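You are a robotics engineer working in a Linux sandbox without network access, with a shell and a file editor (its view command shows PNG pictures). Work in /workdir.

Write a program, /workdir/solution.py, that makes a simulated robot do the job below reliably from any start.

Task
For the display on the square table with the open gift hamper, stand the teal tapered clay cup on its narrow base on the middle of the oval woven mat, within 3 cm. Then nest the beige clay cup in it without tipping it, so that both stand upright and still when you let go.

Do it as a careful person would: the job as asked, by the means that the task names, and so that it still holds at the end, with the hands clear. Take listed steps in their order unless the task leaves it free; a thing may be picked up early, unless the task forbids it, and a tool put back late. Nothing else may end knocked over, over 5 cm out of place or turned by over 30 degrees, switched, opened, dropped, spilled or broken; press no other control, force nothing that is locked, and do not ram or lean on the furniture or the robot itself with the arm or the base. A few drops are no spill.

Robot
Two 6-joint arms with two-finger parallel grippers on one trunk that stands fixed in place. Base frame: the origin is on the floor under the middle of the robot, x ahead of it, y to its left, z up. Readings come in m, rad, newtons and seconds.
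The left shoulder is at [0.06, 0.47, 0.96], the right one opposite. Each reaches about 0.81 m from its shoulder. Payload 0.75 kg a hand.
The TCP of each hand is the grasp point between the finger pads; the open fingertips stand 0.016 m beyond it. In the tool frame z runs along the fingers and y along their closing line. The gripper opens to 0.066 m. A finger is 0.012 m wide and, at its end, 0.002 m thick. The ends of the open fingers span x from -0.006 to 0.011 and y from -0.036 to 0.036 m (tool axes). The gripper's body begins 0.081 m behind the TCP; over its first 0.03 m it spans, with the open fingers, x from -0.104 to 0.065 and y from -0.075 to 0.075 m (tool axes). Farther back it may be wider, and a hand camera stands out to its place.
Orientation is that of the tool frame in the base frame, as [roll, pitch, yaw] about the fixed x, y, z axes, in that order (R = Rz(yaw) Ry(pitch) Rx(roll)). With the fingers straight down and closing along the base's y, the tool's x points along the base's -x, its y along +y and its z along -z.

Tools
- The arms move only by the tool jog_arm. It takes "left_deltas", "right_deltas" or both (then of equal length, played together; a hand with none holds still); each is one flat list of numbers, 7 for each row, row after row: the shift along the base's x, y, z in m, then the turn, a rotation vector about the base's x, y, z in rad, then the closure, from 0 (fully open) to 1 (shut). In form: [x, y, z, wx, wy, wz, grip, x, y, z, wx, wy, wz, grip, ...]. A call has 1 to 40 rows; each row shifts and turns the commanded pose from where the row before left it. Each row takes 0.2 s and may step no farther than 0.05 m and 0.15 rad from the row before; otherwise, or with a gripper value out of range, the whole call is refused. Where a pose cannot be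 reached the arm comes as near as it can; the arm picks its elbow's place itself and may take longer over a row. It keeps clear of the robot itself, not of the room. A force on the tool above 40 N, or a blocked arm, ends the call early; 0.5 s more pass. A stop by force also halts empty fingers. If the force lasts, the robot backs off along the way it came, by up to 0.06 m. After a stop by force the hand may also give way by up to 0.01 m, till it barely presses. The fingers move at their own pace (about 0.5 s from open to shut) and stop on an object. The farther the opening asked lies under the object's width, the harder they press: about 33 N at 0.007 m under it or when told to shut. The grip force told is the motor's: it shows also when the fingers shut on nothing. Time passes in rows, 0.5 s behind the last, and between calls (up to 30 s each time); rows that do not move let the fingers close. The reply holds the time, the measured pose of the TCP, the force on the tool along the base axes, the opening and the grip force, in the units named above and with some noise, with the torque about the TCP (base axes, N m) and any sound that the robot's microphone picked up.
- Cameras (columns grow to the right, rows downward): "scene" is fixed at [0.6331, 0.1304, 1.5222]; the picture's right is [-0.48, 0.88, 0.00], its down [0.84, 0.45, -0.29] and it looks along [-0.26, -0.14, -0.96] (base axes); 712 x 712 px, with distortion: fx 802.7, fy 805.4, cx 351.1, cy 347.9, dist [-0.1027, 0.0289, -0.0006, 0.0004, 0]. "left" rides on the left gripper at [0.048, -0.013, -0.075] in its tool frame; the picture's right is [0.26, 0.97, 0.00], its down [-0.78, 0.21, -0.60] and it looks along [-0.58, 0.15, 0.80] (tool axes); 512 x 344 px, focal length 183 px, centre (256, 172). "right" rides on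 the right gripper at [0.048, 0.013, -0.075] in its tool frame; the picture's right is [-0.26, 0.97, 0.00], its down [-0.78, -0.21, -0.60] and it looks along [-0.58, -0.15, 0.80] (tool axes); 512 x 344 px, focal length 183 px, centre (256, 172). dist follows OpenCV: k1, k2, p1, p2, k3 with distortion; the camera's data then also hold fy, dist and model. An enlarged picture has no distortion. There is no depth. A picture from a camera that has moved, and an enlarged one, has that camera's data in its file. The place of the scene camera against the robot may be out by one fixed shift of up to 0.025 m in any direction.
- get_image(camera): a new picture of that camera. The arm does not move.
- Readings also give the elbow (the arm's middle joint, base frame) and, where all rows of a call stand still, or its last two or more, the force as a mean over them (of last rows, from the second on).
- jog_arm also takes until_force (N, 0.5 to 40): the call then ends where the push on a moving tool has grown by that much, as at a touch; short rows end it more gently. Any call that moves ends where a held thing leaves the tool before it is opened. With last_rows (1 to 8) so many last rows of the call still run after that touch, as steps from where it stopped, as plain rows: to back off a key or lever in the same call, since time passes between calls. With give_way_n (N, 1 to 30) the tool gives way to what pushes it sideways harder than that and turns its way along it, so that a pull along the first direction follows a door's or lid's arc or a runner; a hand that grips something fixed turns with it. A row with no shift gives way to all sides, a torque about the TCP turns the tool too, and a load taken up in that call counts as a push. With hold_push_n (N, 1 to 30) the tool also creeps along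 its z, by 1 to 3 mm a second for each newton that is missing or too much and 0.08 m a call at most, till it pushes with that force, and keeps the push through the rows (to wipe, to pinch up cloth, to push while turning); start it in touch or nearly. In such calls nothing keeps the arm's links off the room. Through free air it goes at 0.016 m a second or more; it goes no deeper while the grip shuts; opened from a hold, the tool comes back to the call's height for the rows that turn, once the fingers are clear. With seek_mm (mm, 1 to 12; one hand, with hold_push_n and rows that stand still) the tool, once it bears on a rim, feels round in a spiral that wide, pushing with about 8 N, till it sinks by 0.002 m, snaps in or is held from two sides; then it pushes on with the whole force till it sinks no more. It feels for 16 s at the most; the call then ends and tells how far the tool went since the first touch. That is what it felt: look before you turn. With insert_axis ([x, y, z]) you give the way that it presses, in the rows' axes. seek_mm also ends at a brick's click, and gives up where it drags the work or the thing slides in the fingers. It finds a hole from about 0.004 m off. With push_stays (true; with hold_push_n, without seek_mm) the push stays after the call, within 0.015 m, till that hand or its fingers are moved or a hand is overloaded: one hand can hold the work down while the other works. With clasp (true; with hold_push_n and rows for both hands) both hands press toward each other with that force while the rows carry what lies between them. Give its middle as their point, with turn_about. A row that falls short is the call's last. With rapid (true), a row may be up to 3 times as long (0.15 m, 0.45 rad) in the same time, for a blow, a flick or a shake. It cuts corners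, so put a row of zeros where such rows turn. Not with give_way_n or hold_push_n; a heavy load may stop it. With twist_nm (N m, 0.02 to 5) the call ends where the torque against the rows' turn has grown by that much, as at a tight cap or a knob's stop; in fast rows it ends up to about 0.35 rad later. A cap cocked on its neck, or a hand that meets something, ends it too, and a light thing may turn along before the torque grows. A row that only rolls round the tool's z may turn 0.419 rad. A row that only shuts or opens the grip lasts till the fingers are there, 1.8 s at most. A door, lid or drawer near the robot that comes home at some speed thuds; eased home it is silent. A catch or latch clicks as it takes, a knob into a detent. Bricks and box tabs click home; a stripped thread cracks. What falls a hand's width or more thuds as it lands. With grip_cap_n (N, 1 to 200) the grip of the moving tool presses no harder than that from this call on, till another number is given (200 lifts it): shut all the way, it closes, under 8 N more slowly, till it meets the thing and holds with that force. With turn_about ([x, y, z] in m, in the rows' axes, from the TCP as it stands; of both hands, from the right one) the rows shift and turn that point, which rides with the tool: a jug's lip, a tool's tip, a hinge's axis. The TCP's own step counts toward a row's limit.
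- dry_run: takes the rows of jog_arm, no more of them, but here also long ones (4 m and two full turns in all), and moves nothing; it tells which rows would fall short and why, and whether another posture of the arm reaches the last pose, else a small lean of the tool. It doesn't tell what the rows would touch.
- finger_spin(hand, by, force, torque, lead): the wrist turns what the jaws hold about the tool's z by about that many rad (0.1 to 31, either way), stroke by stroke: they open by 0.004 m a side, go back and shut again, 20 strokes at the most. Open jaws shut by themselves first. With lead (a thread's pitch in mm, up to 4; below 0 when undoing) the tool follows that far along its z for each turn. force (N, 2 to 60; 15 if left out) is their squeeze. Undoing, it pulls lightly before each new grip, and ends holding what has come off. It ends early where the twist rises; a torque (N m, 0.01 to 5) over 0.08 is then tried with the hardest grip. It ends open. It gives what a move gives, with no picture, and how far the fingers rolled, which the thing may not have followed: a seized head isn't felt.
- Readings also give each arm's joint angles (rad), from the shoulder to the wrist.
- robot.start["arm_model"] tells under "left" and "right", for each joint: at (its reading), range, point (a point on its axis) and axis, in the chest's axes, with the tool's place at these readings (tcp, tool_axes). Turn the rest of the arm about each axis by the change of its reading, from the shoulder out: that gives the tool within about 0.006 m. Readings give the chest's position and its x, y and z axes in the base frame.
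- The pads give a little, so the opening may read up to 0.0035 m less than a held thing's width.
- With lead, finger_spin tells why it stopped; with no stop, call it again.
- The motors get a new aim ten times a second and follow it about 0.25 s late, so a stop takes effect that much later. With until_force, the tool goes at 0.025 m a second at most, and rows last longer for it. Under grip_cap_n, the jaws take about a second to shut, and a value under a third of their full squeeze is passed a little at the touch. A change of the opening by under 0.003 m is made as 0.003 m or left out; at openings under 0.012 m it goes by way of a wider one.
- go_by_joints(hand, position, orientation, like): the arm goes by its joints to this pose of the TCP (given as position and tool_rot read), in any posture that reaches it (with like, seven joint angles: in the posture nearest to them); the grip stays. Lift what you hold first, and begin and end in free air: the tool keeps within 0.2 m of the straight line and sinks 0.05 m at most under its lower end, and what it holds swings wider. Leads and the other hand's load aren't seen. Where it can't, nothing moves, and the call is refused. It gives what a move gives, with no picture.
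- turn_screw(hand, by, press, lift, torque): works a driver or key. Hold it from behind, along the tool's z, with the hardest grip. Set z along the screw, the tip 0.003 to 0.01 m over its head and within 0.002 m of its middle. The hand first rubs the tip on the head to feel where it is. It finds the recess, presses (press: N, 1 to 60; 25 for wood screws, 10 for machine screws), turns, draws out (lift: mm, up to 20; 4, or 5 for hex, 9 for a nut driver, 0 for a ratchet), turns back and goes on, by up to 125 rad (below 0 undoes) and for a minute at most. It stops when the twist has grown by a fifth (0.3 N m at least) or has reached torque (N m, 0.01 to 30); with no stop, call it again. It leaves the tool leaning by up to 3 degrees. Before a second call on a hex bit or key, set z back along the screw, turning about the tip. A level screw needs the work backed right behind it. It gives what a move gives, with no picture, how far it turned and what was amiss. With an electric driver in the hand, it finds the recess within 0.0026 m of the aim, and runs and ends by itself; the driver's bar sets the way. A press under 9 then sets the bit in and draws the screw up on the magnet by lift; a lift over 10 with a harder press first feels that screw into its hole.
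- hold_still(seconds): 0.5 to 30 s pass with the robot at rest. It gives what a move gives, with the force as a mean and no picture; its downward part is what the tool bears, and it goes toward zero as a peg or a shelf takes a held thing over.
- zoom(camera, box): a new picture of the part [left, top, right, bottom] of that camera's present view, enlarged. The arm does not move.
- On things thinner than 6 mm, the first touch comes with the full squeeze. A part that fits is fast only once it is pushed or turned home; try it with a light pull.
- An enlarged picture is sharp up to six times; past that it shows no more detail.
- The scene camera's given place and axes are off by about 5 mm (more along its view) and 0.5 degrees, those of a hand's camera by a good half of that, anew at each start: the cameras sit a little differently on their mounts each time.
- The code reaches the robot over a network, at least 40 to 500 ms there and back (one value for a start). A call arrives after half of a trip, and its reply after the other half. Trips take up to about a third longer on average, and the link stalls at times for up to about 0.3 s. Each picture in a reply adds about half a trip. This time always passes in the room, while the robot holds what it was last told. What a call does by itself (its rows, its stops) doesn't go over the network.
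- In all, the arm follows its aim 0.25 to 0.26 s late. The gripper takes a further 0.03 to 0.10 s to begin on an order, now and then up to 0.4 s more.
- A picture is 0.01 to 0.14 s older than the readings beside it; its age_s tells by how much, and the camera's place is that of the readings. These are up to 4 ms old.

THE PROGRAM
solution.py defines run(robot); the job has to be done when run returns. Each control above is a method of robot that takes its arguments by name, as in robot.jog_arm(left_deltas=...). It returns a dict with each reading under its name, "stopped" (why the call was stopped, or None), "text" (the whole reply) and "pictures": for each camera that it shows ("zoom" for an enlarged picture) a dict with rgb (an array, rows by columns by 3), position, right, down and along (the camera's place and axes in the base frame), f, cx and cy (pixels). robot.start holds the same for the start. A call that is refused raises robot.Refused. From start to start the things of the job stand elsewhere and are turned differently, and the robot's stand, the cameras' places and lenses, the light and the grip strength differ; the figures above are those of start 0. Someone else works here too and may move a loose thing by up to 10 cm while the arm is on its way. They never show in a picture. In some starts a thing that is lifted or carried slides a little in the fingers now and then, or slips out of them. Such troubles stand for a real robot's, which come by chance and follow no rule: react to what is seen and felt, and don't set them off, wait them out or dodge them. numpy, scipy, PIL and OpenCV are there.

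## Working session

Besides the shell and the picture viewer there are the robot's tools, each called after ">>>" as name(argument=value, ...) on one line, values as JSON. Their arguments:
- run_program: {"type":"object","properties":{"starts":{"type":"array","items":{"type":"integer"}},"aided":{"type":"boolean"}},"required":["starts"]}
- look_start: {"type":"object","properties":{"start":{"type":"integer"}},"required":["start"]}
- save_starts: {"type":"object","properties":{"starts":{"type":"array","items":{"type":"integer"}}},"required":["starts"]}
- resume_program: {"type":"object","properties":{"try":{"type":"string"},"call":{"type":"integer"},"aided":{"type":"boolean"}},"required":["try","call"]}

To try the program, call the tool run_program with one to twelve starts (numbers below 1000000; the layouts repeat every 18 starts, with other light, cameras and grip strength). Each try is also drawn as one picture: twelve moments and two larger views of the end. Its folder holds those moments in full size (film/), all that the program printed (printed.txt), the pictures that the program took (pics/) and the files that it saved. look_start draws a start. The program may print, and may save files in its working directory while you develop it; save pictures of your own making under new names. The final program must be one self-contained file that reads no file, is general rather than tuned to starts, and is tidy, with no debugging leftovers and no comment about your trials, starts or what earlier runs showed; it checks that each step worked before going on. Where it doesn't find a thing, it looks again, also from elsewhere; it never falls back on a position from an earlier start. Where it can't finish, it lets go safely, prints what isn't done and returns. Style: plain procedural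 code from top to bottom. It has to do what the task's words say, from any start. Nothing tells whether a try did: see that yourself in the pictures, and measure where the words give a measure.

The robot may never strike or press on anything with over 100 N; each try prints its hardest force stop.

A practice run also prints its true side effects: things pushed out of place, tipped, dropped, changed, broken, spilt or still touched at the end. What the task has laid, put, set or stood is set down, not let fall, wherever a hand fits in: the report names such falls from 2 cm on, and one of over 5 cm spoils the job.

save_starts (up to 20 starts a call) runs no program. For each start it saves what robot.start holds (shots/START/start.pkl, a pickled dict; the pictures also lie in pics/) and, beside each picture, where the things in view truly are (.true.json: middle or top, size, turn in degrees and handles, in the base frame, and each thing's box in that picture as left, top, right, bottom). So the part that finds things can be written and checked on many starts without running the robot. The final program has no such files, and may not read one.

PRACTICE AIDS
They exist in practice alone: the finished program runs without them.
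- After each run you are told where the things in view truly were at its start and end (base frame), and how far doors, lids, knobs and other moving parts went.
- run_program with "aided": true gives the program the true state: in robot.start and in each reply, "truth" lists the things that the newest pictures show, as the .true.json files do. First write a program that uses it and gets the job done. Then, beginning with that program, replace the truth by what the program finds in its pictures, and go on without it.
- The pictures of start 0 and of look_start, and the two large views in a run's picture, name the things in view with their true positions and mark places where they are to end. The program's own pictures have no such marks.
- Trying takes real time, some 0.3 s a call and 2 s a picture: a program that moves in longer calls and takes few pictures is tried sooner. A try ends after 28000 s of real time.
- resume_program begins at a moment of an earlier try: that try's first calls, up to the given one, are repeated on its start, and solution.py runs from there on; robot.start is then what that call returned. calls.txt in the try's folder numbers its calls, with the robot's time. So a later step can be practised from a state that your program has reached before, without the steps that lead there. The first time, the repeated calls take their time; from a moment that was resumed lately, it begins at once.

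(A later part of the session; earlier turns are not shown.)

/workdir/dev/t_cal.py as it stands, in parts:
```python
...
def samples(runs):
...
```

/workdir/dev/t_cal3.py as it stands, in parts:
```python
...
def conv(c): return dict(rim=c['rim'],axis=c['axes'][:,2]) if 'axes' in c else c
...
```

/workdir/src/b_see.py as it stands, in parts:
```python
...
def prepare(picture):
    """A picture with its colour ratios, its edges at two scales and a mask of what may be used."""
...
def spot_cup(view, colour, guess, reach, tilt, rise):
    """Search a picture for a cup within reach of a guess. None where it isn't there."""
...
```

View /workdir/view/z.png

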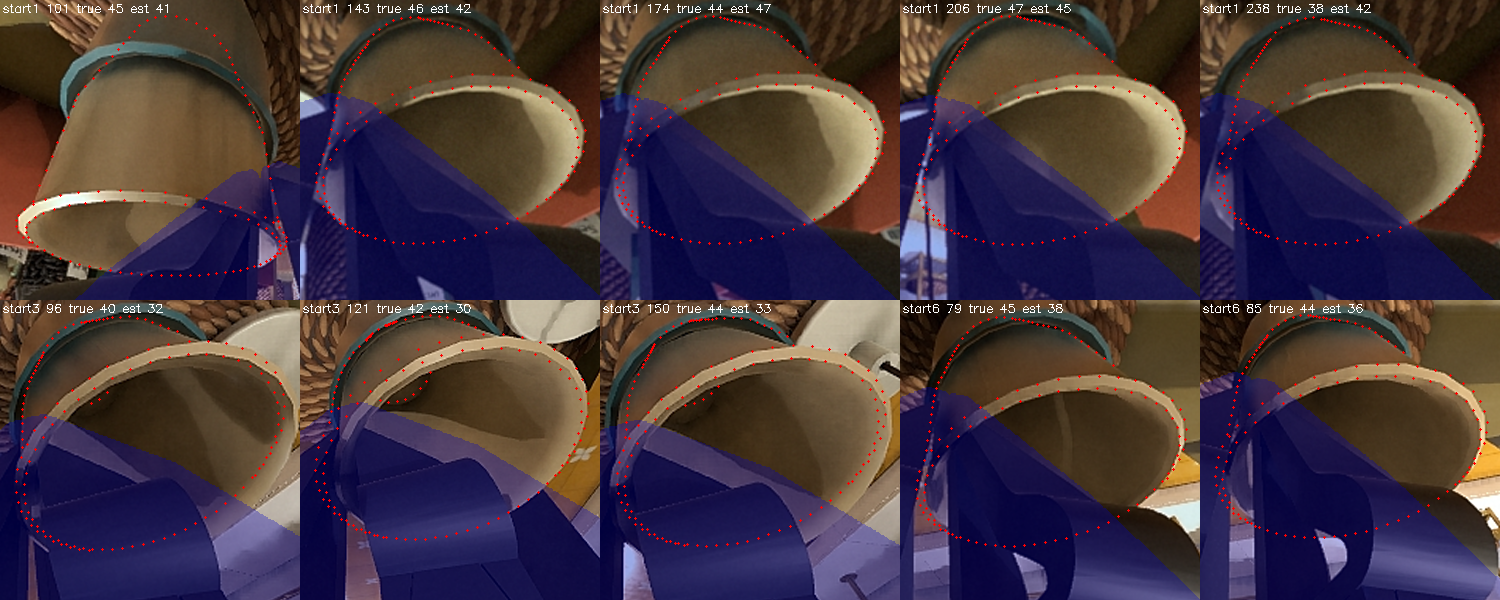

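```bash
cd /workdir/dev && cat > t_rise4.py <<'EOF'
from t_cal3 import *
np.set_printoptions(precision=1)
X=[x for x in samples(['011_start1','011_start3','008_start6']) if len(x['a'])==4]
for x in X:
    v=S.prepare(x['p']); v['free']=x['free']; c=S.spot_cup(v,x['colour'],conv(x['guess']),*[x['a'][i] for i in(0,1,3)])
    if c is None: continue
    ts=[t for t in x['truth'] if t['name']=='clay cup']
    if not ts: continue
    t=min(ts,key=lambda t:np.linalg.norm(np.array(t['centre'])+[0,0,.0405]-c['rim']))
    tr=np.array(t['centre'])+[0,0,.0405]
    print(x['run'][-6:],x['n'],x['colour'],'z %.3f'%tr[2],'err',1000*(c['rim']-tr),'old',1000*(x['cup']['rim']-tr),'tilt %.1f true %d'%(np.degrees(np.arccos(c['axis'][2])),t['tilt']),'seen %.2f'%c['seen'])
EOF
python3 t_rise4.py | awk '!($1=="start1" && $2>160) && !($1=="start3" && $2>100)'
```

```text
start1 10 teal z 0.702 err [-3.2 -0.7  7.9] old [-3.5 -1.8  7.1] tilt 0.4 true 0 seen 0.71
start1 12 teal z 0.702 err [-5.5 -1.9  9.1] old [-5.2 -0.5  7.3] tilt 0.8 true 0 seen 0.86
start1 15 teal z 0.702 err [-4.3 -0.8  7.4] old [-5.2 -1.2  5.8] tilt 1.2 true 0 seen 0.79
start1 20 teal z 0.702 err [-3.5 -1.3  6.4] old [-4.2 -2.   4.6] tilt 1.7 true 0 seen 0.70
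start1 25 teal z 0.703 err [-5.4  1.   7. ] old [-6.   0.5  5.3] tilt 3.5 true 3 seen 0.48
start1 29 teal z 0.729 err [-3.6 -1.3  6.7] old [-4.5 -1.7  6.4] tilt 1.1 true 0 seen 0.48
start1 32 teal z 0.730 err [-3.5 -1.4  5.3] old [-4.6 -1.6  3.8] tilt 2.7 true 2 seen 0.46
start1 35 teal z 0.732 err [-6.4 -4.5  6.2] old [-7.1 -4.9  4.3] tilt 1.4 true 1 seen 0.46
start1 51 beige z 0.702 err [-0.9 -6.3  1.1] old [-0.4 -5.  -1. ] tilt 0.2 true 0 seen 0.70
start1 67 beige z 0.702 err [-0.1 -6.8  5.4] old [-2.6 -6.4  6.8] tilt 0.6 true 0 seen 0.89
start1 70 beige z 0.702 err [-0.4 -7.   5. ] old [-2.6 -6.4  6.2] tilt 0.6 true 0 seen 1.00
start1 72 beige z 0.702 err [-1.2 -6.5  5.1] old [-2.7 -6.   5.4] tilt 1.1 true 0 seen 0.84
start1 75 beige z 0.702 err [-1.8 -5.8  4.5] old [-3.4 -5.2  4.4] tilt 0.7 true 0 seen 0.66
start1 78 beige z 0.703 err [-2.2 -5.5  3.4] old [-3.6 -5.6  3.4] tilt 0.9 true 1 seen 0.39
start1 81 beige z 0.756 err [-0.4 -6.8  3.7] old [-6.6 -4.9  8.6] tilt 1.2 true 1 seen 0.41
start1 84 beige z 0.796 err [ 0.8 -8.5  3.6] old [ 0.  -8.7  4. ] tilt 4.1 true 4 seen 0.41
start1 88 beige z 0.801 err [-1.2 -8.2  4.5] old [-1.3 -9.1  4.3] tilt 2.6 true 1 seen 0.41
start1 89 beige z 0.801 err [-1.  -8.1  4.3] old [-1.1 -9.   4.2] tilt 2.4 true 2 seen 0.41
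start1 89 teal z 0.708 err [ 0.3 -8.5  5.2] old [-0.5 -8.9  4.2] tilt 0.6 true 0 seen 0.38
start1 95 beige z 0.775 err [-2.2 -7.6  4.3] old [-3.8 -8.   4.5] tilt 1.2 true 0 seen 0.41
start1 103 beige z 0.780 err [-2.1 -7.4  3.7] old [-3.  -7.8  3.9] tilt 1.9 true 1 seen 0.41
start1 113 beige z 0.778 err [-1.8 -7.5  3.6] old [-2.6 -8.   4. ] tilt 1.4 true 0 seen 0.41
start1 134 beige z 0.752 err [-0.8 -1.3  5.8] old [-0.6 -1.2  4.6] tilt 0.2 true 2 seen 1.00
start1 136 beige z 0.752 err [-1.  -1.4  3.4] old [ 0.  -2.   2.3] tilt 0.8 true 2 seen 0.87
start1 138 beige z 0.752 err [-1.1 -1.2  2.1] old [-0.7 -1.3  1.6] tilt 1.0 true 2 seen 0.79
start1 141 beige z 0.752 err [-1.5 -1.2  1.1] old [-2.2 -0.5  1. ] tilt 0.9 true 2 seen 0.72
start1 143 beige z 0.753 err [-2.5 -0.8  0.4] old [-3.2 -0.   0.8] tilt 2.9 true 3 seen 0.43
start1 147 beige z 0.780 err [-1.1 -0.7  0.7] old [-1.5 -0.2  0.7] tilt 1.1 true 2 seen 0.43
start1 157 beige z 0.778 err [-2.6 -2.7  1.3] old [-3.3 -2.3  1.6] tilt 0.6 true 1 seen 0.43
start3 12 teal z 0.702 err [-5.9 10.8  3.3] old [-7.1  5.7 -3.1] tilt 0.8 true 0 seen 1.00
start3 14 teal z 0.702 err [-6.1 11.3  2.8] old [-6.7 12.3  1.6] tilt 0.9 true 0 seen 0.91
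start3 16 teal z 0.702 err [-6.4 11.6  2. ] old [-6.6 12.4  0.3] tilt 1.1 true 0 seen 0.80
start3 18 teal z 0.702 err [-6.3 12.2  1.5] old [-6.  11.8 -0.8] tilt 0.9 true 0 seen 0.71
start3 21 teal z 0.703 err [-5.2 13.5  0.5] old [-4.6 13.9 -0.9] tilt 0.9 true 1 seen 0.36
start3 24 teal z 0.727 err [-6.9 12.3  1.5] old [-6.6 12.4  0. ] tilt 2.0 true 2 seen 0.38
start3 29 teal z 0.736 err [-8.7 12.8  0. ] old [-8.8 12.9 -1.9] tilt 1.9 true 2 seen 0.38
start3 32 teal z 0.736 err [-10.3  14.4  -0.4] old [-16.8  12.2  -6.6] tilt 0.7 true 1 seen 0.38
start3 51 beige z 0.702 err [-11.   12.3  -1.5] old [-11.1  12.8  -2.7] tilt 0.2 true 0 seen 0.93
start3 53 beige z 0.702 err [-11.   11.9  -1.2] old [-11.6  12.9  -3.2] tilt 0.6 true 0 seen 0.82
start3 55 beige z 0.702 err [-11.2  11.3  -1.4] old [-14.7  14.2  -5.5] tilt 0.9 true 0 seen 0.77
start3 57 beige z 0.702 err [-12.1  10.6  -1.9] old [-11.4  10.3  -5.8] tilt 1.0 true 0 seen 0.73
start3 60 beige z 0.703 err [-9.8 11.8 -2.3] old [-7.9 11.3 -3.4] tilt 2.6 true 2 seen 0.41
start3 63 beige z 0.726 err [-14.2   6.9  -1.5] old [-11.9   6.4  -1.3] tilt 2.6 true 4 seen 0.41
start3 66 beige z 0.811 err [-7.1 16.1 -1.6] old [-5.8 15.8 -2.9] tilt 2.5 true 2 seen 0.43
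start3 69 beige z 0.810 err [-5.9  4.9  2.6] old [-3.7  4.7  2. ] tilt 2.3 true 1 seen 0.41
start3 72 beige z 0.803 err [-5.7  4.1  3.3] old [-3.7  3.8  2.9] tilt 2.2 true 2 seen 0.43
start3 72 teal z 0.708 err [-4.7  6.   4.8] old [-5.4  7.8 -4.5] tilt 0.8 true 0 seen 0.52
start3 76 beige z 0.775 err [-6.1  4.7  3.4] old [-3.8  4.6  2.7] tilt 1.9 true 1 seen 0.42
start3 84 beige z 0.771 err [-7.   3.8  3.2] old [-5.1  3.9  2. ] tilt 2.4 true 2 seen 0.43
start3 92 beige z 0.767 err [-7.4  3.3  2.1] old [-6.   3.5  0.3] tilt 1.8 true 2 seen 0.43
start3 98 beige z 0.769 err [-3.7  3.4  3.8] old [-1.3  3.   3.1] tilt 0.6 true 1 seen 0.42
start6 12 teal z 0.702 err [  9.6  -3.7 -15.7] old [  9.6  -3.7 -18.2] tilt 0.5 true 0 seen 1.00
start6 15 teal z 0.702 err [ 13.1  -1.5 -19.2] old [ 14.9  -0.7 -17.1] tilt 0.4 true 0 seen 0.79
start6 18 teal z 0.702 err [ 13.1   0.9 -17.2] old [ 13.9   0.6 -19. ] tilt 2.0 true 0 seen 0.74
start6 23 teal z 0.702 err [ 12.1   0.8 -18.6] old [ 13.5  -3.6 -27. ] tilt 1.3 true 0 seen 0.46
start6 26 teal z 0.766 err [ 10.1   0.6 -19.1] old [ 11.3  -0.9 -22.2] tilt 3.2 true 2 seen 0.46
start6 31 teal z 0.783 err [  9.9   4.3 -19.5] old [  8.4   2.  -21.3] tilt 1.3 true 2 seen 0.46
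start6 33 teal z 0.780 err [  8.9   2.5 -23. ] old [  7.8  -1.2 -27.8] tilt 3.6 true 2 seen 0.47
start6 51 beige z 0.702 err [19.7 -8.1 10.6] old [19.8 -9.3  7.7] tilt 1.4 true 0 seen 0.95
start6 53 beige z 0.702 err [ 19.8 -10.9   9.1] old [ 20.7 -10.5   7. ] tilt 1.7 true 0 seen 0.79
start6 56 beige z 0.702 err [ 20.3 -11.    8.6] old [ 21.4 -11.    6.2] tilt 1.5 true 0 seen 0.73
start6 59 beige z 0.703 err [19.3 -8.7 10.4] old [20.5 -9.   6.5] tilt 1.0 true 2 seen 0.41
start6 62 beige z 0.761 err [21.9 -8.3  8.7] old [23.1 -7.9  6.3] tilt 1.2 true 1 seen 0.45
start6 65 beige z 0.806 err [20.  -6.1  8.9] old [21.3 -6.   6.1] tilt 1.1 true 1 seen 0.44
start6 67 beige z 0.800 err [13.6 -3.8  6.3] old [14.6 -3.7  3.5] tilt 0.9 true 1 seen 0.45
start6 68 beige z 0.800 err [13.8 -3.7  6.1] old [14.6 -3.5  3.6] tilt 0.8 true 1 seen 0.45
start6 68 teal z 0.708 err [13.2 -4.2  7.5] old [14.  -7.4 -1.7] tilt 1.1 true 0 seen 0.54
start6 71 beige z 0.798 err [13.1 -3.6  6.5] old [13.5 -3.1  4.3] tilt 1.4 true 1 seen 0.45
start6 73 beige z 0.776 err [14.9 -6.5  6.4] old [15.3 -5.9  4.1] tilt 2.7 true 1 seen 0.43
```

```bash
cd /workdir && ls -la . src dev runs && cat src/a_head.py && cat src/b_see.py
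```

```text
.:
total 92
drwxr-xr-x  9 agent agent  4096 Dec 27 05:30 .
drwxr-xr-x 22 root  root   4096 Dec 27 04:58 ..
drwxr-xr-x  2 agent agent  4096 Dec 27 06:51 dev
drwxr-xr-x  2 agent agent  4096 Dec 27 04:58 pics
drwxr-xr-x 11 agent agent  4096 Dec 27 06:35 runs
drwxr-xr-x 60 agent agent  4096 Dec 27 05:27 shots
-rw-r--r--  1 agent agent 55703 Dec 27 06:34 solution.py
drwxr-xr-x  2 agent agent  4096 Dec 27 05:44 src
drwxr-xr-x  3 agent agent  4096 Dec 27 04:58 start0
drwxr-xr-x  2 agent agent  4096 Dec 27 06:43 view

dev:
total 200
drwxr-xr-x 2 agent agent  4096 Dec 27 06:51 .
drwxr-xr-x 9 agent agent  4096 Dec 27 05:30 ..
-rwxr-xr-x 1 agent agent   169 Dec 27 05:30 build.sh
-rw-r--r-- 1 agent agent  3447 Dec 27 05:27 common.py
-rw-r--r-- 1 agent agent 31905 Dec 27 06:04 maps.pkl
-rw-r--r-- 1 agent agent   801 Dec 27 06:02 mkmaps.py
-rw-r--r-- 1 agent agent   494 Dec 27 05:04 mont.py
-rwxr-xr-x 1 agent agent   131 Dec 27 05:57 p.sh
-rw-r--r-- 1 agent agent  4787 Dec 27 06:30 shim.py
-rw-r--r-- 1 agent agent 51791 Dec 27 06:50 sol.py
-rw-r--r-- 1 agent agent  1653 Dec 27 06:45 t_cal.py
-rw-r--r-- 1 agent agent  1147 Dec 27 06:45 t_cal2.py
-rw-r--r-- 1 agent agent  1415 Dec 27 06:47 t_cal3.py
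-rw-r--r-- 1 agent agent  1075 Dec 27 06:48 t_cal4.py
-rw-r--r-- 1 agent agent  1636 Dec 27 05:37 t_fit.py
-rw-r--r-- 1 agent agent   982 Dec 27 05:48 t_lag.py
-rw-r--r-- 1 agent agent  1665 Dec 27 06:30 t_plan.py
-rw-r--r-- 1 agent agent   927 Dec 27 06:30 t_plan2.py
-rw-r--r-- 1 agent agent  1155 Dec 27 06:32 t_plan3.py
-rw-r--r-- 1 agent agent  1729 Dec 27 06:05 t_reg.py
-rw-r--r-- 1 agent agent  1091 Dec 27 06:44 t_rim.py
-rw-r--r-- 1 agent agent   932 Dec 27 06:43 t_rise.py
-rw-r--r-- 1 agent agent  1151 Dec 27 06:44 t_rise2.py
-rw-r--r-- 1 agent agent  1665 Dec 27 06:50 t_rise3.py
-rw-r--r-- 1 agent agent   709 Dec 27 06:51 t_rise4.py
-rw-r--r-- 1 agent agent  1291 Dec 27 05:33 t_scene.py
-rw-r--r-- 1 agent agent  2906 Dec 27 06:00 t_vp.py
-rw-r--r-- 1 agent agent  1608 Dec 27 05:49 x_nest.py
-rw-r--r-- 1 agent agent  2421 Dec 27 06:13 x_nest2.py
-rw-r--r-- 1 agent agent  1684 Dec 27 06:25 x_nest3.py

runs:
total 44
drwxr-xr-x 11 agent agent 4096 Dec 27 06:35 .
drwxr-xr-x  9 agent agent 4096 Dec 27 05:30 ..
drwxr-xr-x  4 agent agent 4096 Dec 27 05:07 002_start0
drwxr-xr-x  4 agent agent 4096 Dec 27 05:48 005_start0
drwxr-xr-x  4 agent agent 4096 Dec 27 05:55 006_start0
drwxr-xr-x  4 agent agent 4096 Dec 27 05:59 007_start6
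drwxr-xr-x  4 agent agent 4096 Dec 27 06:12 008_start6
drwxr-xr-x  4 agent agent 4096 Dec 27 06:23 009_start6
drwxr-xr-x  4 agent agent 4096 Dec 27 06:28 010_start6
drwxr-xr-x  4 agent agent 4096 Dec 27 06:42 011_start1
drwxr-xr-x  4 agent agent 4096 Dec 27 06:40 011_start3

src:
total 68
drwxr-xr-x 2 agent agent  4096 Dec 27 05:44 .
drwxr-xr-x 9 agent agent  4096 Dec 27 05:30 ..
-rw-r--r-- 1 agent agent  4828 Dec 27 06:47 a_head.py
-rw-r--r-- 1 agent agent 19378 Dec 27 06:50 b_see.py
-rw-r--r-- 1 agent agent  9934 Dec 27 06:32 c_plan.py
-rw-r--r-- 1 agent agent  2895 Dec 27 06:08 d_move.py
-rw-r--r-- 1 agent agent 14756 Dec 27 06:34 e_job.py
"""Stand the teal clay cup on the middle of the woven mat, then nest the beige cup in it."""
import cv2
import numpy as np
from scipy.ndimage import map_coordinates
from scipy.spatial.transform import Rotation

HANDS = ("left", "right")
UP = np.array([0.0, 0.0, 1.0])

# Sizes of the furniture and the things, in m.
TABLE_TOP = 0.62
TABLE_REACH = 0.42  # no part of the table lies farther from the hamper
MAT_HALF = (0.154, 0.088)
MAT_THICK = 0.006
CUP_HEIGHT = 0.081
RIM_RADIUS = 0.0387
WALL_RADIUS = 0.034
WALL_LEAN = np.radians(5)
CUP_MOUTH = (0.0365, 0.0)  # each ring: radius, height from the top
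CUP_LIP = (RIM_RADIUS, -0.0012)
CUP_WALL = ((0.0206, -0.081), (0.0328, -0.0415), (0.0365, -0.008))
CUP_FLOOR = (0.0185, -0.077)
SEAT_RISE = 0.035  # of one rim over the other, fully nested
LEDGE_RISE = 0.045  # where the cups, not being quite round, catch on each other
HOLDER_RADIUS = 0.045
STICK_HEIGHT = 0.168
STICK_SWAY = 0.022
CARTON_HALF = (0.0275, 0.013, 0.1175)
HAMPER_HALF = (0.145, 0.1, 0.0525)

# Upright bodies to keep clear of: x and y on their thing, half sizes, rounding, height over the table.
COLUMNS = {
    "hamper": ((0, 0, 0.145, 0.1, 0, 0.105), (0, 0, 0.135, 0.09, 0, 0.15),
               (0, 0.0325, 0.135, 0.0675, 0, 0.21), (0, 0.0925, 0.148, 0.0425, 0, 0.285)),
    "carton": ((0, 0, *CARTON_HALF[:2], 0, 2 * CARTON_HALF[2]),),
    "holder": ((0, 0, 0, 0, HOLDER_RADIUS, 0.036), (0, 0, 0, 0, STICK_SWAY, STICK_HEIGHT)),
}
ROBOT_PLATE = (0, 0, 0, 0.17, 0.6, 0, 0.83)  # x, y, turn, half sizes, rounding, top

# The hand as balls in the tool's axes: x, y, z, radius. A finger's y counts from its pad.
FINGER_BALLS = ((0.002, 0.002, 0.011, 0.007), (0.002, 0.007, -0.01, 0.012),
                (0.002, 0.013, -0.03, 0.015), (0.001, 0.017, -0.055, 0.019))
BODY_BALLS = ([(x, y, -0.085, 0.018) for x in (-0.015, 0.007) for y in np.linspace(-0.06, 0.06, 6)]
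              + [(x, 0, -0.107, 0.031) for x in (-0.088, -0.07)]
              + [(0.052, y, -0.08, 0.017) for y in (-0.012, 0.012)]
              + [(0, 0, z, 0.042) for z in (-0.12, -0.16, -0.2)])
FOREARM_RADIUS = 0.045
FULL_OPENING = 0.066

# Choices for the motions, in m and rad.
OPENING = 0.044
GRIP_DEPTH = 0.007
HOVER = 0.09
LIFT = 0.028
TOUCH = 5.0  # N
SEAT_TURNS = np.radians([0, 7.2, 14.4, -7.2, -14.4, -18, -10.8, -3.6, 3.6, 10.8])
FORBIDDEN = 100
TRAVEL_HEIGHT = 1.15  # of the wrist
PARK = (1.31, 0.28)  # the arm's inward turn and the wrist's distance from the shoulder

# A finger's sections in the tool's axes: z, span in x, span outward from the pad.
FINGER_SECTIONS = ((0.017, (-0.006, 0.011), (-0.001, 0.004)), (-0.03, (-0.012, 0.016), (-0.001, 0.027)),
                   (-0.06, (-0.016, 0.019), (-0.001, 0.035)))

# Middle and spread of each colour in log(red / green) and log(green / blue).
COLOURS = {
    "teal": ((-0.70, 0.02), (0.42, 0.22)),
    "beige": ((0.22, 0.40), (0.12, 0.16)),
    "white": ((0.03, 0.13), (0.11, 0.11)),
    "green": ((-0.17, 0.45), (0.19, 0.24)),
    "red": ((0.82, 0.52), (0.20, 0.22)),
    "woven": ((0.46, 0.52), (0.20, 0.24)),
    "olive": ((0.19, 0.64), (0.10, 0.17)),
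    "ochre": ((0.45, 1.25), (0.30, 0.45)),
}


# ---------------------------------------------------------------- geometry

def unit(v):
    return v / np.maximum(np.linalg.norm(v, axis=-1, keepdims=True), 1e-9)


def turned(vector):
    """Rotation matrices of rotation vectors."""
    vector = np.asarray(vector, float)
    return Rotation.from_rotvec(vector.reshape(-1, 3)).as_matrix().reshape(vector.shape + (3,))


def turn_between(a, b):
    """Rotation vector that takes the axes a to the axes b."""
    return Rotation.from_matrix(b @ a.T).as_rotvec()


def righting(axis):
    """Rotation vector that makes a nearly upright axis vertical."""
    across = np.cross(axis, UP)
    return unit(across) * np.arctan2(np.linalg.norm(across), axis[2])


def ring(radius, height, count):
    angle = np.linspace(0, 2 * np.pi, count, endpoint=False)
    return np.c_[radius * np.cos(angle), radius * np.sin(angle), np.full(count, height)]


def lattice(*axes):
    return np.stack(np.meshgrid(*axes, indexing="ij"), -1).reshape(-1, len(axes))


def level_distance(a, b):
    return np.linalg.norm((a - b)[..., :2], axis=-1)


def climb(score, start, spread, rounds=10, count=160):
    """Best parameters near start, by cross-entropy search; score takes many rows at once."""
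    rng = np.random.default_rng(0)
    mean, cover = np.zeros(len(start)), np.eye(len(start))
    for _ in range(rounds):
        tries = rng.multivariate_normal(mean, cover, count)
        best = tries[np.argsort(-score(start + tries * spread))[:count // 8]]
        cover = 0.35 * cover + 0.65 * (best - mean).T @ (best - mean) / len(best)
        mean = best.mean(0)
    found = start + mean * spread
    return found, score(found[None])[0]


# ---------------------------------------------------------------- pictures

def project(view, points):
    rel = points - view["position"]
    depth = np.maximum(rel @ view["along"], 1e-3)
    x, y = rel @ view["right"] / depth, rel @ view["down"] / depth
    if view.get("dist") is not None:
        k1, k2, p1, p2, k3 = view["dist"]
        r = x * x + y * y
        gain = 1 + r * (k1 + r * (k2 + r * k3))
        x, y = (x * gain + 2 * p1 * x * y + p2 * (r + 2 * x * x),
                y * gain + 2 * p2 * x * y + p1 * (r + 2 * y * y))
    pixels = np.stack([view["cx"] + view["f"] * x, view["cy"] + view.get("fy", view["f"]) * y], -1)
    return np.clip(pixels - 0.5, -9000, 9000)


def rays(view, pixels):
    lens = np.array([[view["f"], 0, view["cx"]], [0, view.get("fy", view["f"]), view["cy"]], [0, 0, 1.0]])
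    flat = cv2.undistortPoints(np.array(pixels, float).reshape(-1, 1, 2) + 0.5, lens, view.get("dist"))[:, 0]
    return flat[:, :1] * view["right"] + flat[:, 1:] * view["down"] + view["along"]


def on_plane(view, pixels, height):
    """Points at a height that the pixels look at."""
    ways = rays(view, pixels)
    return view["position"] + ways * (height - view["position"][2]) / np.minimum(ways[:, 2:], -1e-3)


def sample(field, pixels):
    return map_coordinates(field, [pixels[..., 1], pixels[..., 0]], order=1)


def blurred(field, sigma):
    return cv2.GaussianBlur(field.astype(np.float32), (0, 0), sigma)


def hide(view, points):
    """Leave out the part of a picture that the convex body of these points covers."""
    hull = cv2.convexHull(project(view, points).round().astype(np.int32))
    cv2.fillConvexPoly(view["free"], hull, 0.0)
    cv2.polylines(view["free"], [hull], True, 0.0, 5)


def prepare(picture):
    """A picture with its colour ratios, its edges at two scales and a mask of what may be used."""
    view = dict(picture)
    rgb = np.asarray(picture["rgb"], np.float32)
    soft = blurred(rgb, 1.0) + 4
    view["ratios"] = np.log(soft[..., :2] / soft[..., 1:])
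    view["bright"] = soft.mean(2)
    view["free"] = np.ones(rgb.shape[:2], np.float32)
    view["edges"] = []
    for sigma in (2.0, 0.9):
        lifted = blurred(np.sqrt(rgb / 255), sigma)
        gx, gy = np.gradient(lifted, axis=1), np.gradient(lifted, axis=0)
        size = np.sqrt((gx * gx + gy * gy).sum(2)) + 1e-6
        scale = size * (np.sqrt(blurred(size * size, 3 * sigma)) + 0.012 / sigma)
        view["edges"].append(((gy * gy - gx * gx).sum(2) / scale, -2 * (gx * gy).sum(2) / scale))
    return view


def likeness(view, colour):
    """Per pixel, from 0 to 1, how well it matches a colour."""
    middle, spread = COLOURS[colour]
    off = (((view["ratios"] - middle) / spread) ** 2).sum(2)
    return view["free"] / (1 + off ** 3)


def edge_match(view, scale, starts, ends):
    """How strongly the picture shows an edge along each short line in space."""
    a, b = project(view, starts), project(view, ends)
    middle, (dx, dy) = (a + b) / 2, np.moveaxis(unit(b - a), -1, 0)
    even, odd = view["edges"][scale]
    match = sample(even, middle) * (dx * dx - dy * dy) + sample(odd, middle) * 2 * dx * dy
    return match * sample(view["free"], middle)


# ---------------------------------------------------------------- cups in pictures
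# A cup is a dict: "rim" is the middle of its top, "axis" points from its base to there.

def upright(rim):
    return {"rim": np.array(rim, float), "axis": UP}


def cup_points(cup, local):
    return cup["rim"] + local @ turned(righting(cup["axis"]))


def cup_body(cup, count=24):
    return cup_points(cup, np.vstack([ring(*section, count) for section in CUP_WALL + (CUP_LIP, CUP_MOUTH)]))


def cup_lines(view, cup):
    """The lines of a cup that a camera sees, from the middle of its rim: starts, ends and weights."""
    eye = (view["position"] - cup["rim"]) @ turned(righting(cup["axis"])).T

    def through(points, radius, height):
        crossing = points + (eye - points) * (height - points[:, 2:]) / (eye[2] - points[:, 2:])
        return np.linalg.norm(crossing[:, :2], axis=1) < radius

    mouth, lip, floor = ring(*CUP_MOUTH, 56), ring(*CUP_LIP, 56), ring(*CUP_FLOOR, 24)
    parts = [(loop[seen], np.roll(loop, -1, 0)[seen], weight) for loop, seen, weight in (
        (mouth, np.ones(56, bool), 1.0), (lip, ~through(lip, CUP_MOUTH[0] + 0.0005, 0), 1.0),
        (floor, through(floor, CUP_MOUTH[0] - 0.002, 0), 0.5))]
    body = np.vstack([ring(*section, 36) for section in CUP_WALL])
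    hull = body[cv2.convexHull(project(view, cup_points(cup, body)).astype(np.float32), returnPoints=False)[:, 0]]
    for a, b in zip(hull, np.roll(hull, -1, 0)):
        steps = np.linspace(a, b, 2 + int(np.linalg.norm(b - a) / 0.005))
        seen = ~through((steps[1:] + steps[:-1]) / 2, RIM_RADIUS + 0.001, CUP_LIP[1])
        parts.append((steps[:-1][seen], steps[1:][seen], 1.0))
    starts, ends = (cup_points(cup, np.vstack([part[k] for part in parts])) - cup["rim"] for k in (0, 1))
    weights = np.concatenate([np.full(len(a), weight) for a, _, weight in parts])
    return starts, ends, weights / weights.sum()


def fit_cup(view, colour, guess, shift, tilt):
    """Fit a cup's lines to a picture; shift and tilt tell how far off the guess may be."""
    doubt = np.r_[np.broadcast_to(shift, 3), tilt, tilt]
    across = turned(righting(guess["axis"]))[:2]
    found = np.zeros(5)

    def posed(x):
        return {"rim": guess["rim"] + x[:3], "axis": turned(x[3:] @ across) @ guess["axis"]}

    for scale, spread in ((0, [0.004, 0.004, 0.005, 0.07, 0.07]), (1, [0.001, 0.001, 0.002, 0.03, 0.03])):
        lines = cup_lines(view, posed(found))

        def score(x):
            turn = turned((found[3:] - x[:, 3:]) @ across)
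            a, b = (guess["rim"] + x[:, None, :3] + points @ turn for points in lines[:2])
            return edge_match(view, scale, a, b) @ lines[2] - 0.008 * ((x / doubt) ** 2).sum(1)

        found, value = climb(score, found, np.minimum(doubt, spread), rounds=12, count=200)
    cup = dict(posed(found), value=value)
    mouth, lip, inside = (cup_points(cup, ring(*section, 56)) for section in (CUP_MOUTH, CUP_LIP, (0.034, 0)))
    cup["seen"] = sample(view["free"], project(view, mouth)).mean()
    edges = np.maximum(*[edge_match(view, 1, loop, np.roll(loop, -1, 0)) for loop in (mouth, lip)])
    cup["sharp"] = edges.mean() / max(cup["seen"], 0.01)
    spots = project(view, np.vstack([(mouth + lip) / 2, inside]))
    cup["tint"] = sample(likeness(view, colour), spots).sum() / max(sample(view["free"], spots).sum(), 1)
    return cup


def convincing(cup):
    return cup["seen"] > 0.25 and cup["sharp"] > 0.6 and cup["tint"] > 0.15


def round_places(view, tint, radius, places, count):
    """Those of the places, a few apart, that look most like the middle of a tinted, level circle."""
    edge = ring(radius, 0, 28)
    inside = np.vstack([ring(radius * 0.93, 0, 14), ring(radius * 0.75, 0, 10)])
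    colour = sample(tint, project(view, places[:, None] + inside)).mean(1)
    keep = np.argsort(-colour)[:6000]
    places = places[keep]
    match = edge_match(view, 0, places[:, None] + edge, places[:, None] + np.roll(edge, -1, 0)).mean(1)
    value = np.maximum(match, 0) * (0.15 + colour[keep])
    best = []
    for _ in range(count):
        k = np.argmax(value)
        best.append((places[k], value[k]))
        value = np.where(np.linalg.norm(places - places[k], axis=1) < 0.009, -1, value)
    return best


def spot_cup(view, colour, guess, reach, tilt, rise):
    """Search a picture for a cup within reach of a guess. None where it isn't there."""
    steps = np.arange(-reach, reach + 1e-6, 0.002 if reach < 0.05 else 0.003)
    places = guess["rim"] + lattice(steps, steps, np.linspace(-rise, rise, 1 + 2 * int(rise / 0.006)))
    fits = [fit_cup(view, colour, dict(guess, rim=place), [0.01, 0.01, rise], tilt)
            for place, _ in round_places(view, likeness(view, colour), RIM_RADIUS - 0.001, places, 3)]
    return max(filter(convincing, fits), key=lambda cup: cup["value"], default=None)


def nest_rise(view, inner):
    """How far the inner cup's rim stands over the teal lip round it. None where that lip doesn't show."""
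    eye = view["position"] - inner["rim"]
    angles = np.arctan2(eye[1], eye[0]) + np.linspace(-1.1, 1.1, 31)
    arc = np.c_[np.cos(angles), np.sin(angles), np.zeros(len(angles))]
    rises = np.arange(0.026, 0.056, 0.0005)
    mouth, lip = (inner["rim"] - rises[:, None, None] * inner["axis"] + radius * arc + height * UP
                  for radius, height in (CUP_MOUTH, CUP_LIP))
    edges = sum(edge_match(view, 1, line[:, :-1], line[:, 1:]).mean(1) for line in (mouth, lip))
    tint = sample(np.clip((0.1 - view["ratios"][..., 0]) / 0.3, 0, 1), project(view, (mouth + lip) / 2)).mean(1)
    value = edges * tint
    return rises[np.argmax(value)] if value.max() > 0.25 else None


# ---------------------------------------------------------------- the display in the scene picture
# The other things are [x, y, turn] on the table.

def placed(pose, points):
    pose = np.asarray(pose)
    foot = np.stack([pose[..., 0], pose[..., 1], np.full(pose.shape[:-1], TABLE_TOP)], -1)
    return foot[..., None, :] + points @ np.swapaxes(turned(pose[..., 2:] * UP), -1, -2)


def table_places(view, height, step, hamper=None):
    """Places at a height all over a picture or, given the hamper, on the table round it."""
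    rows, columns = view["free"].shape
    corners = on_plane(view, lattice([0, columns], [0, rows]), height)
    low, high = np.maximum(corners.min(0), -1.0), np.minimum(corners.max(0), 1.0)
    places = lattice(np.arange(low[0], high[0], step), np.arange(low[1], high[1], step), [height])
    return places if hamper is None else places[level_distance(places, hamper) < TABLE_REACH]


def fit_thing(view, field, groups, places, turns, outline=None):
    """Pose at which weighted groups of points gather most of a field and an outline lies on edges."""
    if not len(places):
        return None, 0.0
    points = np.vstack([group for group, _ in groups])
    weights = np.concatenate([np.full(len(group), weight / len(group)) for group, weight in groups])
    pixel = (view["position"][2] - TABLE_TOP) / view["f"]
    coarse, fine = blurred(field, 0.005 / pixel), blurred(field, 0.002 / pixel)
    poses = np.vstack([np.c_[places[:, :2], np.full(len(places), turn)] for turn in turns])

    def score(x, source, scale):
        value = sample(source, project(view, placed(x, points))) @ weights
        if outline is None:
            return value
        line = placed(x, outline)
        return value + 0.5 * edge_match(view, scale, line[:, :-1], line[:, 1:]).mean(1)

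    value = np.concatenate([score(part, coarse, 0) for part in np.array_split(poses, 1 + len(poses) // 1000)])
    fits = []
    for _ in range(6):
        k = np.argmax(value)
        pose, _ = climb(lambda x: score(x, coarse, 0), poses[k], np.array([0.008, 0.008, 0.12]), 5, 100)
        fits.append(climb(lambda x: score(x, fine, 1), pose, np.array([0.002, 0.002, 0.02]), 5, 100))
        value[(level_distance(poses, poses[k]) < 0.025) & (np.cos(poses[:, 2] - poses[k, 2]) > 0.9)] = -9
    return max(fits, key=lambda fit: fit[1])


def frame_line(half_x, half_y, height, count):
    """Points along a level rectangle, from its back left corner by way of the front."""
    corners = np.array([[-1, 1, 1], [-1, -1, 1], [1, -1, 1], [1, 1, 1], [-1, 1, 1]]) * [half_x, half_y, height]
    return np.vstack([np.linspace(a, b, count, endpoint=False) for a, b in zip(corners, corners[1:])] + [corners[:1]])


def hamper_lid():
    lid = lattice(np.linspace(-0.13, 0.13, 6), [0.0], np.linspace(0.13, 0.28, 4))
    lid[:, 1] = 0.05 + 0.23 * lid[:, 2]
    return lid


def find_hamper(view):
    """The red box by its rim, its opening and the lid that leans at its back."""
    red = likeness(view, "red")
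    solid = cv2.morphologyEx((red > 0.5).astype(np.uint8), cv2.MORPH_OPEN, np.ones((5, 5)))
    count, _, stats, middles = cv2.connectedComponentsWithStats(solid)
    if count < 2:
        return None
    x, y, z = HAMPER_HALF
    near = on_plane(view, middles[1 + np.argmax(stats[1:, cv2.CC_STAT_AREA])], TABLE_TOP + 3 * z)[0]
    places = table_places(view, TABLE_TOP, 0.012)
    rim = frame_line(x - 0.003, y - 0.003, 2 * z, 12)[4:33]
    opening = lattice(np.linspace(-0.11, 0.11, 6), [-0.082, -0.07, -0.04], [2 * z])
    before = lattice(np.linspace(-0.11, 0.11, 6), [-y - 0.015, -y - 0.04], [0.0])
    pose, value = fit_thing(view, cv2.dilate(red, np.ones((3, 3))),
                            ((rim, 1.0), (opening, -0.8), (before, -0.8), (hamper_lid(), 0.4)),
                            places[level_distance(places, near) < 0.2], np.arange(0, 2 * np.pi, np.pi / 24), rim)
    return pose if value > 0.6 else None


def find_mat(view, hamper):
    shade = np.log(view["bright"])
    weave = np.clip(blurred(np.abs(shade - blurred(shade, 2.5)), 3) / 0.03 - 0.5, 0, 1)
    woven = likeness(view, "woven")
    field = woven * (1.5 * weave - 0.5) - np.maximum(likeness(view, "olive"), likeness(view, "ochre")) * (1 - woven)
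    oval = ring(1, 1, 40) * [*MAT_HALF, MAT_THICK]
    outward = unit(oval / np.square([*MAT_HALF, np.inf]))
    middle = np.vstack([oval[::2] * [0.3, 0.3, 1], oval[::2] * [0.65, 0.65, 1]])
    places = table_places(view, TABLE_TOP, 0.012, hamper)
    pose, value = fit_thing(view, field, ((middle, 0.3), (oval - 0.004 * outward, 0.35), (oval + 0.004 * outward, -0.35)),
                            places[sample(blurred(field, 25), project(view, places)) > 0],
                            np.arange(0, np.pi, np.pi / 16))
    return pose if value > 0.35 else None


def find_carton(view, hamper):
    """The tall green incense box that stands on the table."""
    green = likeness(view, "green")
    x, y, z = CARTON_HALF
    top, body = (lattice(np.linspace(-x, x, 4) * 0.8, [-0.6 * y, 0.6 * y], heights)
                 for heights in ([2 * z], np.linspace(0.01, 1.7 * z, 6)))
    places = table_places(view, TABLE_TOP + 2 * z, 0.005, hamper)
    pose, value = fit_thing(view, green, ((top, 0.6), (body, 0.4)), places[sample(green, project(view, places)) > 0.5],
                            np.arange(0, np.pi, np.pi / 10), frame_line(x, y, 2 * z, 5))
    return pose if value > 0.8 else None


def find_holder(view, hamper):
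    """The white dish that holds the incense stick."""
    tint = likeness(view, "white") * np.clip(view["bright"] / 60 - 1, 0, 1)
    (place, value), = round_places(view, tint, HOLDER_RADIUS, table_places(view, TABLE_TOP + 0.015, 0.003, hamper), 1)
    return np.r_[place[:2], 0.0] if value > 0.3 else None


def hide_hamper(view, hamper):
    x, y, z = HAMPER_HALF
    hide(view, placed(hamper, np.vstack([lattice([-x, x], [-y, y], [0, 2 * z]), hamper_lid()])))




# ---------------------------------------------------------------- where a hand truly is
# The readings are off by some degrees and up to a few cm from the scene camera's map. The straight
# lines of the room give the hand camera's turn, and the outlines of the mapped things its place.

def hide_fingers(view, position, axes, opening):
    for side in (-1, 1):
        corners = np.vstack([lattice(x, side * (opening / 2 + np.array(y)), [z]) for z, x, y in FINGER_SECTIONS])
        hide(view, position + corners @ axes.T)
    view["free"][-36:] = 0
    view["free"][[0, -1]] = view["free"][:, [0, -1]] = 0


def straight_lines(view):
    """Of each straight edge: the normal of its plane through the camera, its way in that plane, its length."""
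    grey = (16 * np.sqrt(np.asarray(view["rgb"], np.float32)).mean(2)).clip(0, 255).astype(np.uint8)
    found = cv2.createLineSegmentDetector().detect(grey)[0]
    ends = np.zeros((0, 2, 2)) if found is None else found.reshape(-1, 2, 2)
    length = np.linalg.norm(ends[:, 1] - ends[:, 0], axis=1)
    keep = (length > 12) & (sample(view["free"], np.linspace(ends[:, 0], ends[:, 1], 5)).mean(0) > 0.7)
    first, last = (rays(view, np.vstack([ends[keep, k], [0, 0]]))[:-1] for k in (0, 1))
    normal = unit(np.cross(first, last))
    return normal, np.cross(normal, unit(first + last)), length[keep]


def line_support(lines, directions, width):
    """How much of the straight edges runs along one of some directions in space."""
    normal, way, length = lines
    off = np.arctan2(abs(directions @ normal.T), abs(directions @ way.T)).min(-2)
    return (np.sqrt(length) / (1 + (off / (width * (0.004 + 0.35 / length))) ** 2) ** 2).sum(-1)


def find_room_turn(view, mat):
    """The direction of the table's edges and the walls, which the mat lies along."""
    turns = mat[2] + np.arange(-0.15, 0.15, 0.003)
    sides = np.swapaxes(turned(turns[:, None] * UP), 1, 2)[:, :2]
    return turns[np.argmax(line_support(straight_lines(view), sides, 2.0) * (1 - 20 * (turns - mat[2]) ** 2))]


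def find_turn_error(view, turns, doubt):
    """The rotation vector that puts a camera right, by the vertical lines and those along the turns."""
    lines = straight_lines(view)
    directions = np.vstack([UP] + [turned(turn * UP).T[:2] for turn in turns])

    def score(x, width):
        return line_support(lines, directions @ turned(x), width) - ((x / doubt) ** 2).sum(1)

    tries = lattice(*[np.linspace(-2 * doubt, 2 * doubt, 17)] * 3)
    value = np.concatenate([score(part, 1.5) for part in np.array_split(tries, 8)])
    return climb(lambda x: score(x, 1.0), tries[np.argmax(value)], np.full(3, 0.01), 8, 80)


def box_lines(view, pose, half):
    """Points along those edges of a box on the table that face a camera."""
    eye = (view["position"] - placed(pose, UP[None] * half[2])[0]) @ turned(pose[2] * UP)
    lines = []
    for axis in range(3):
        for signs in lattice([-1, 1], [-1, 1]):
            corner = np.insert(signs, axis, 0) * half
            if np.any(np.delete(eye / np.where(corner, corner, 1), axis) > 1):
                reach = np.eye(3)[axis] * half[axis]
                line = np.linspace(corner - reach, corner + reach, 2 + int(2 * half[axis] / 0.012))
                lines.append(placed(pose, line + UP * half[2]))
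    return lines


def find_place_error(view, things, cups, doubt):
    """The shift that puts a camera right, by the outlines of the mapped things."""
    loops = [cup_points(cup, ring(RIM_RADIUS, 0, 24)) for cup in cups]
    loops += [placed(things[name], loop) for name, loop in (("holder", ring(HOLDER_RADIUS, 0.015, 24)),
                                                           ("mat", ring(1, 1, 56) * [*MAT_HALF, MAT_THICK]))]
    lines = [np.vstack([loop, loop[:1]]) for loop in loops]
    lines += box_lines(view, things["hamper"], np.array(HAMPER_HALF)) + box_lines(view, things["carton"], np.array(CARTON_HALF))
    starts, ends = np.vstack([line[:-1] for line in lines]), np.vstack([line[1:] for line in lines])
    ahead = (starts - view["position"]) @ view["along"] > 0.04
    starts, ends = starts[ahead], ends[ahead]

    def score(x):
        return edge_match(view, 0, starts - x[:, None], ends - x[:, None]).sum(1) - ((x / doubt) ** 2).sum(1)

    tries = lattice(*[np.arange(-2 * d, 2 * d + 1e-6, step) for d, step in zip(doubt, (0.004, 0.004, 0.006))])
    value = np.concatenate([score(part) for part in np.array_split(tries, 1 + len(tries) // 500)])
    return climb(score, tries[np.argmax(value)], np.full(3, 0.002), 5, 80)
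```

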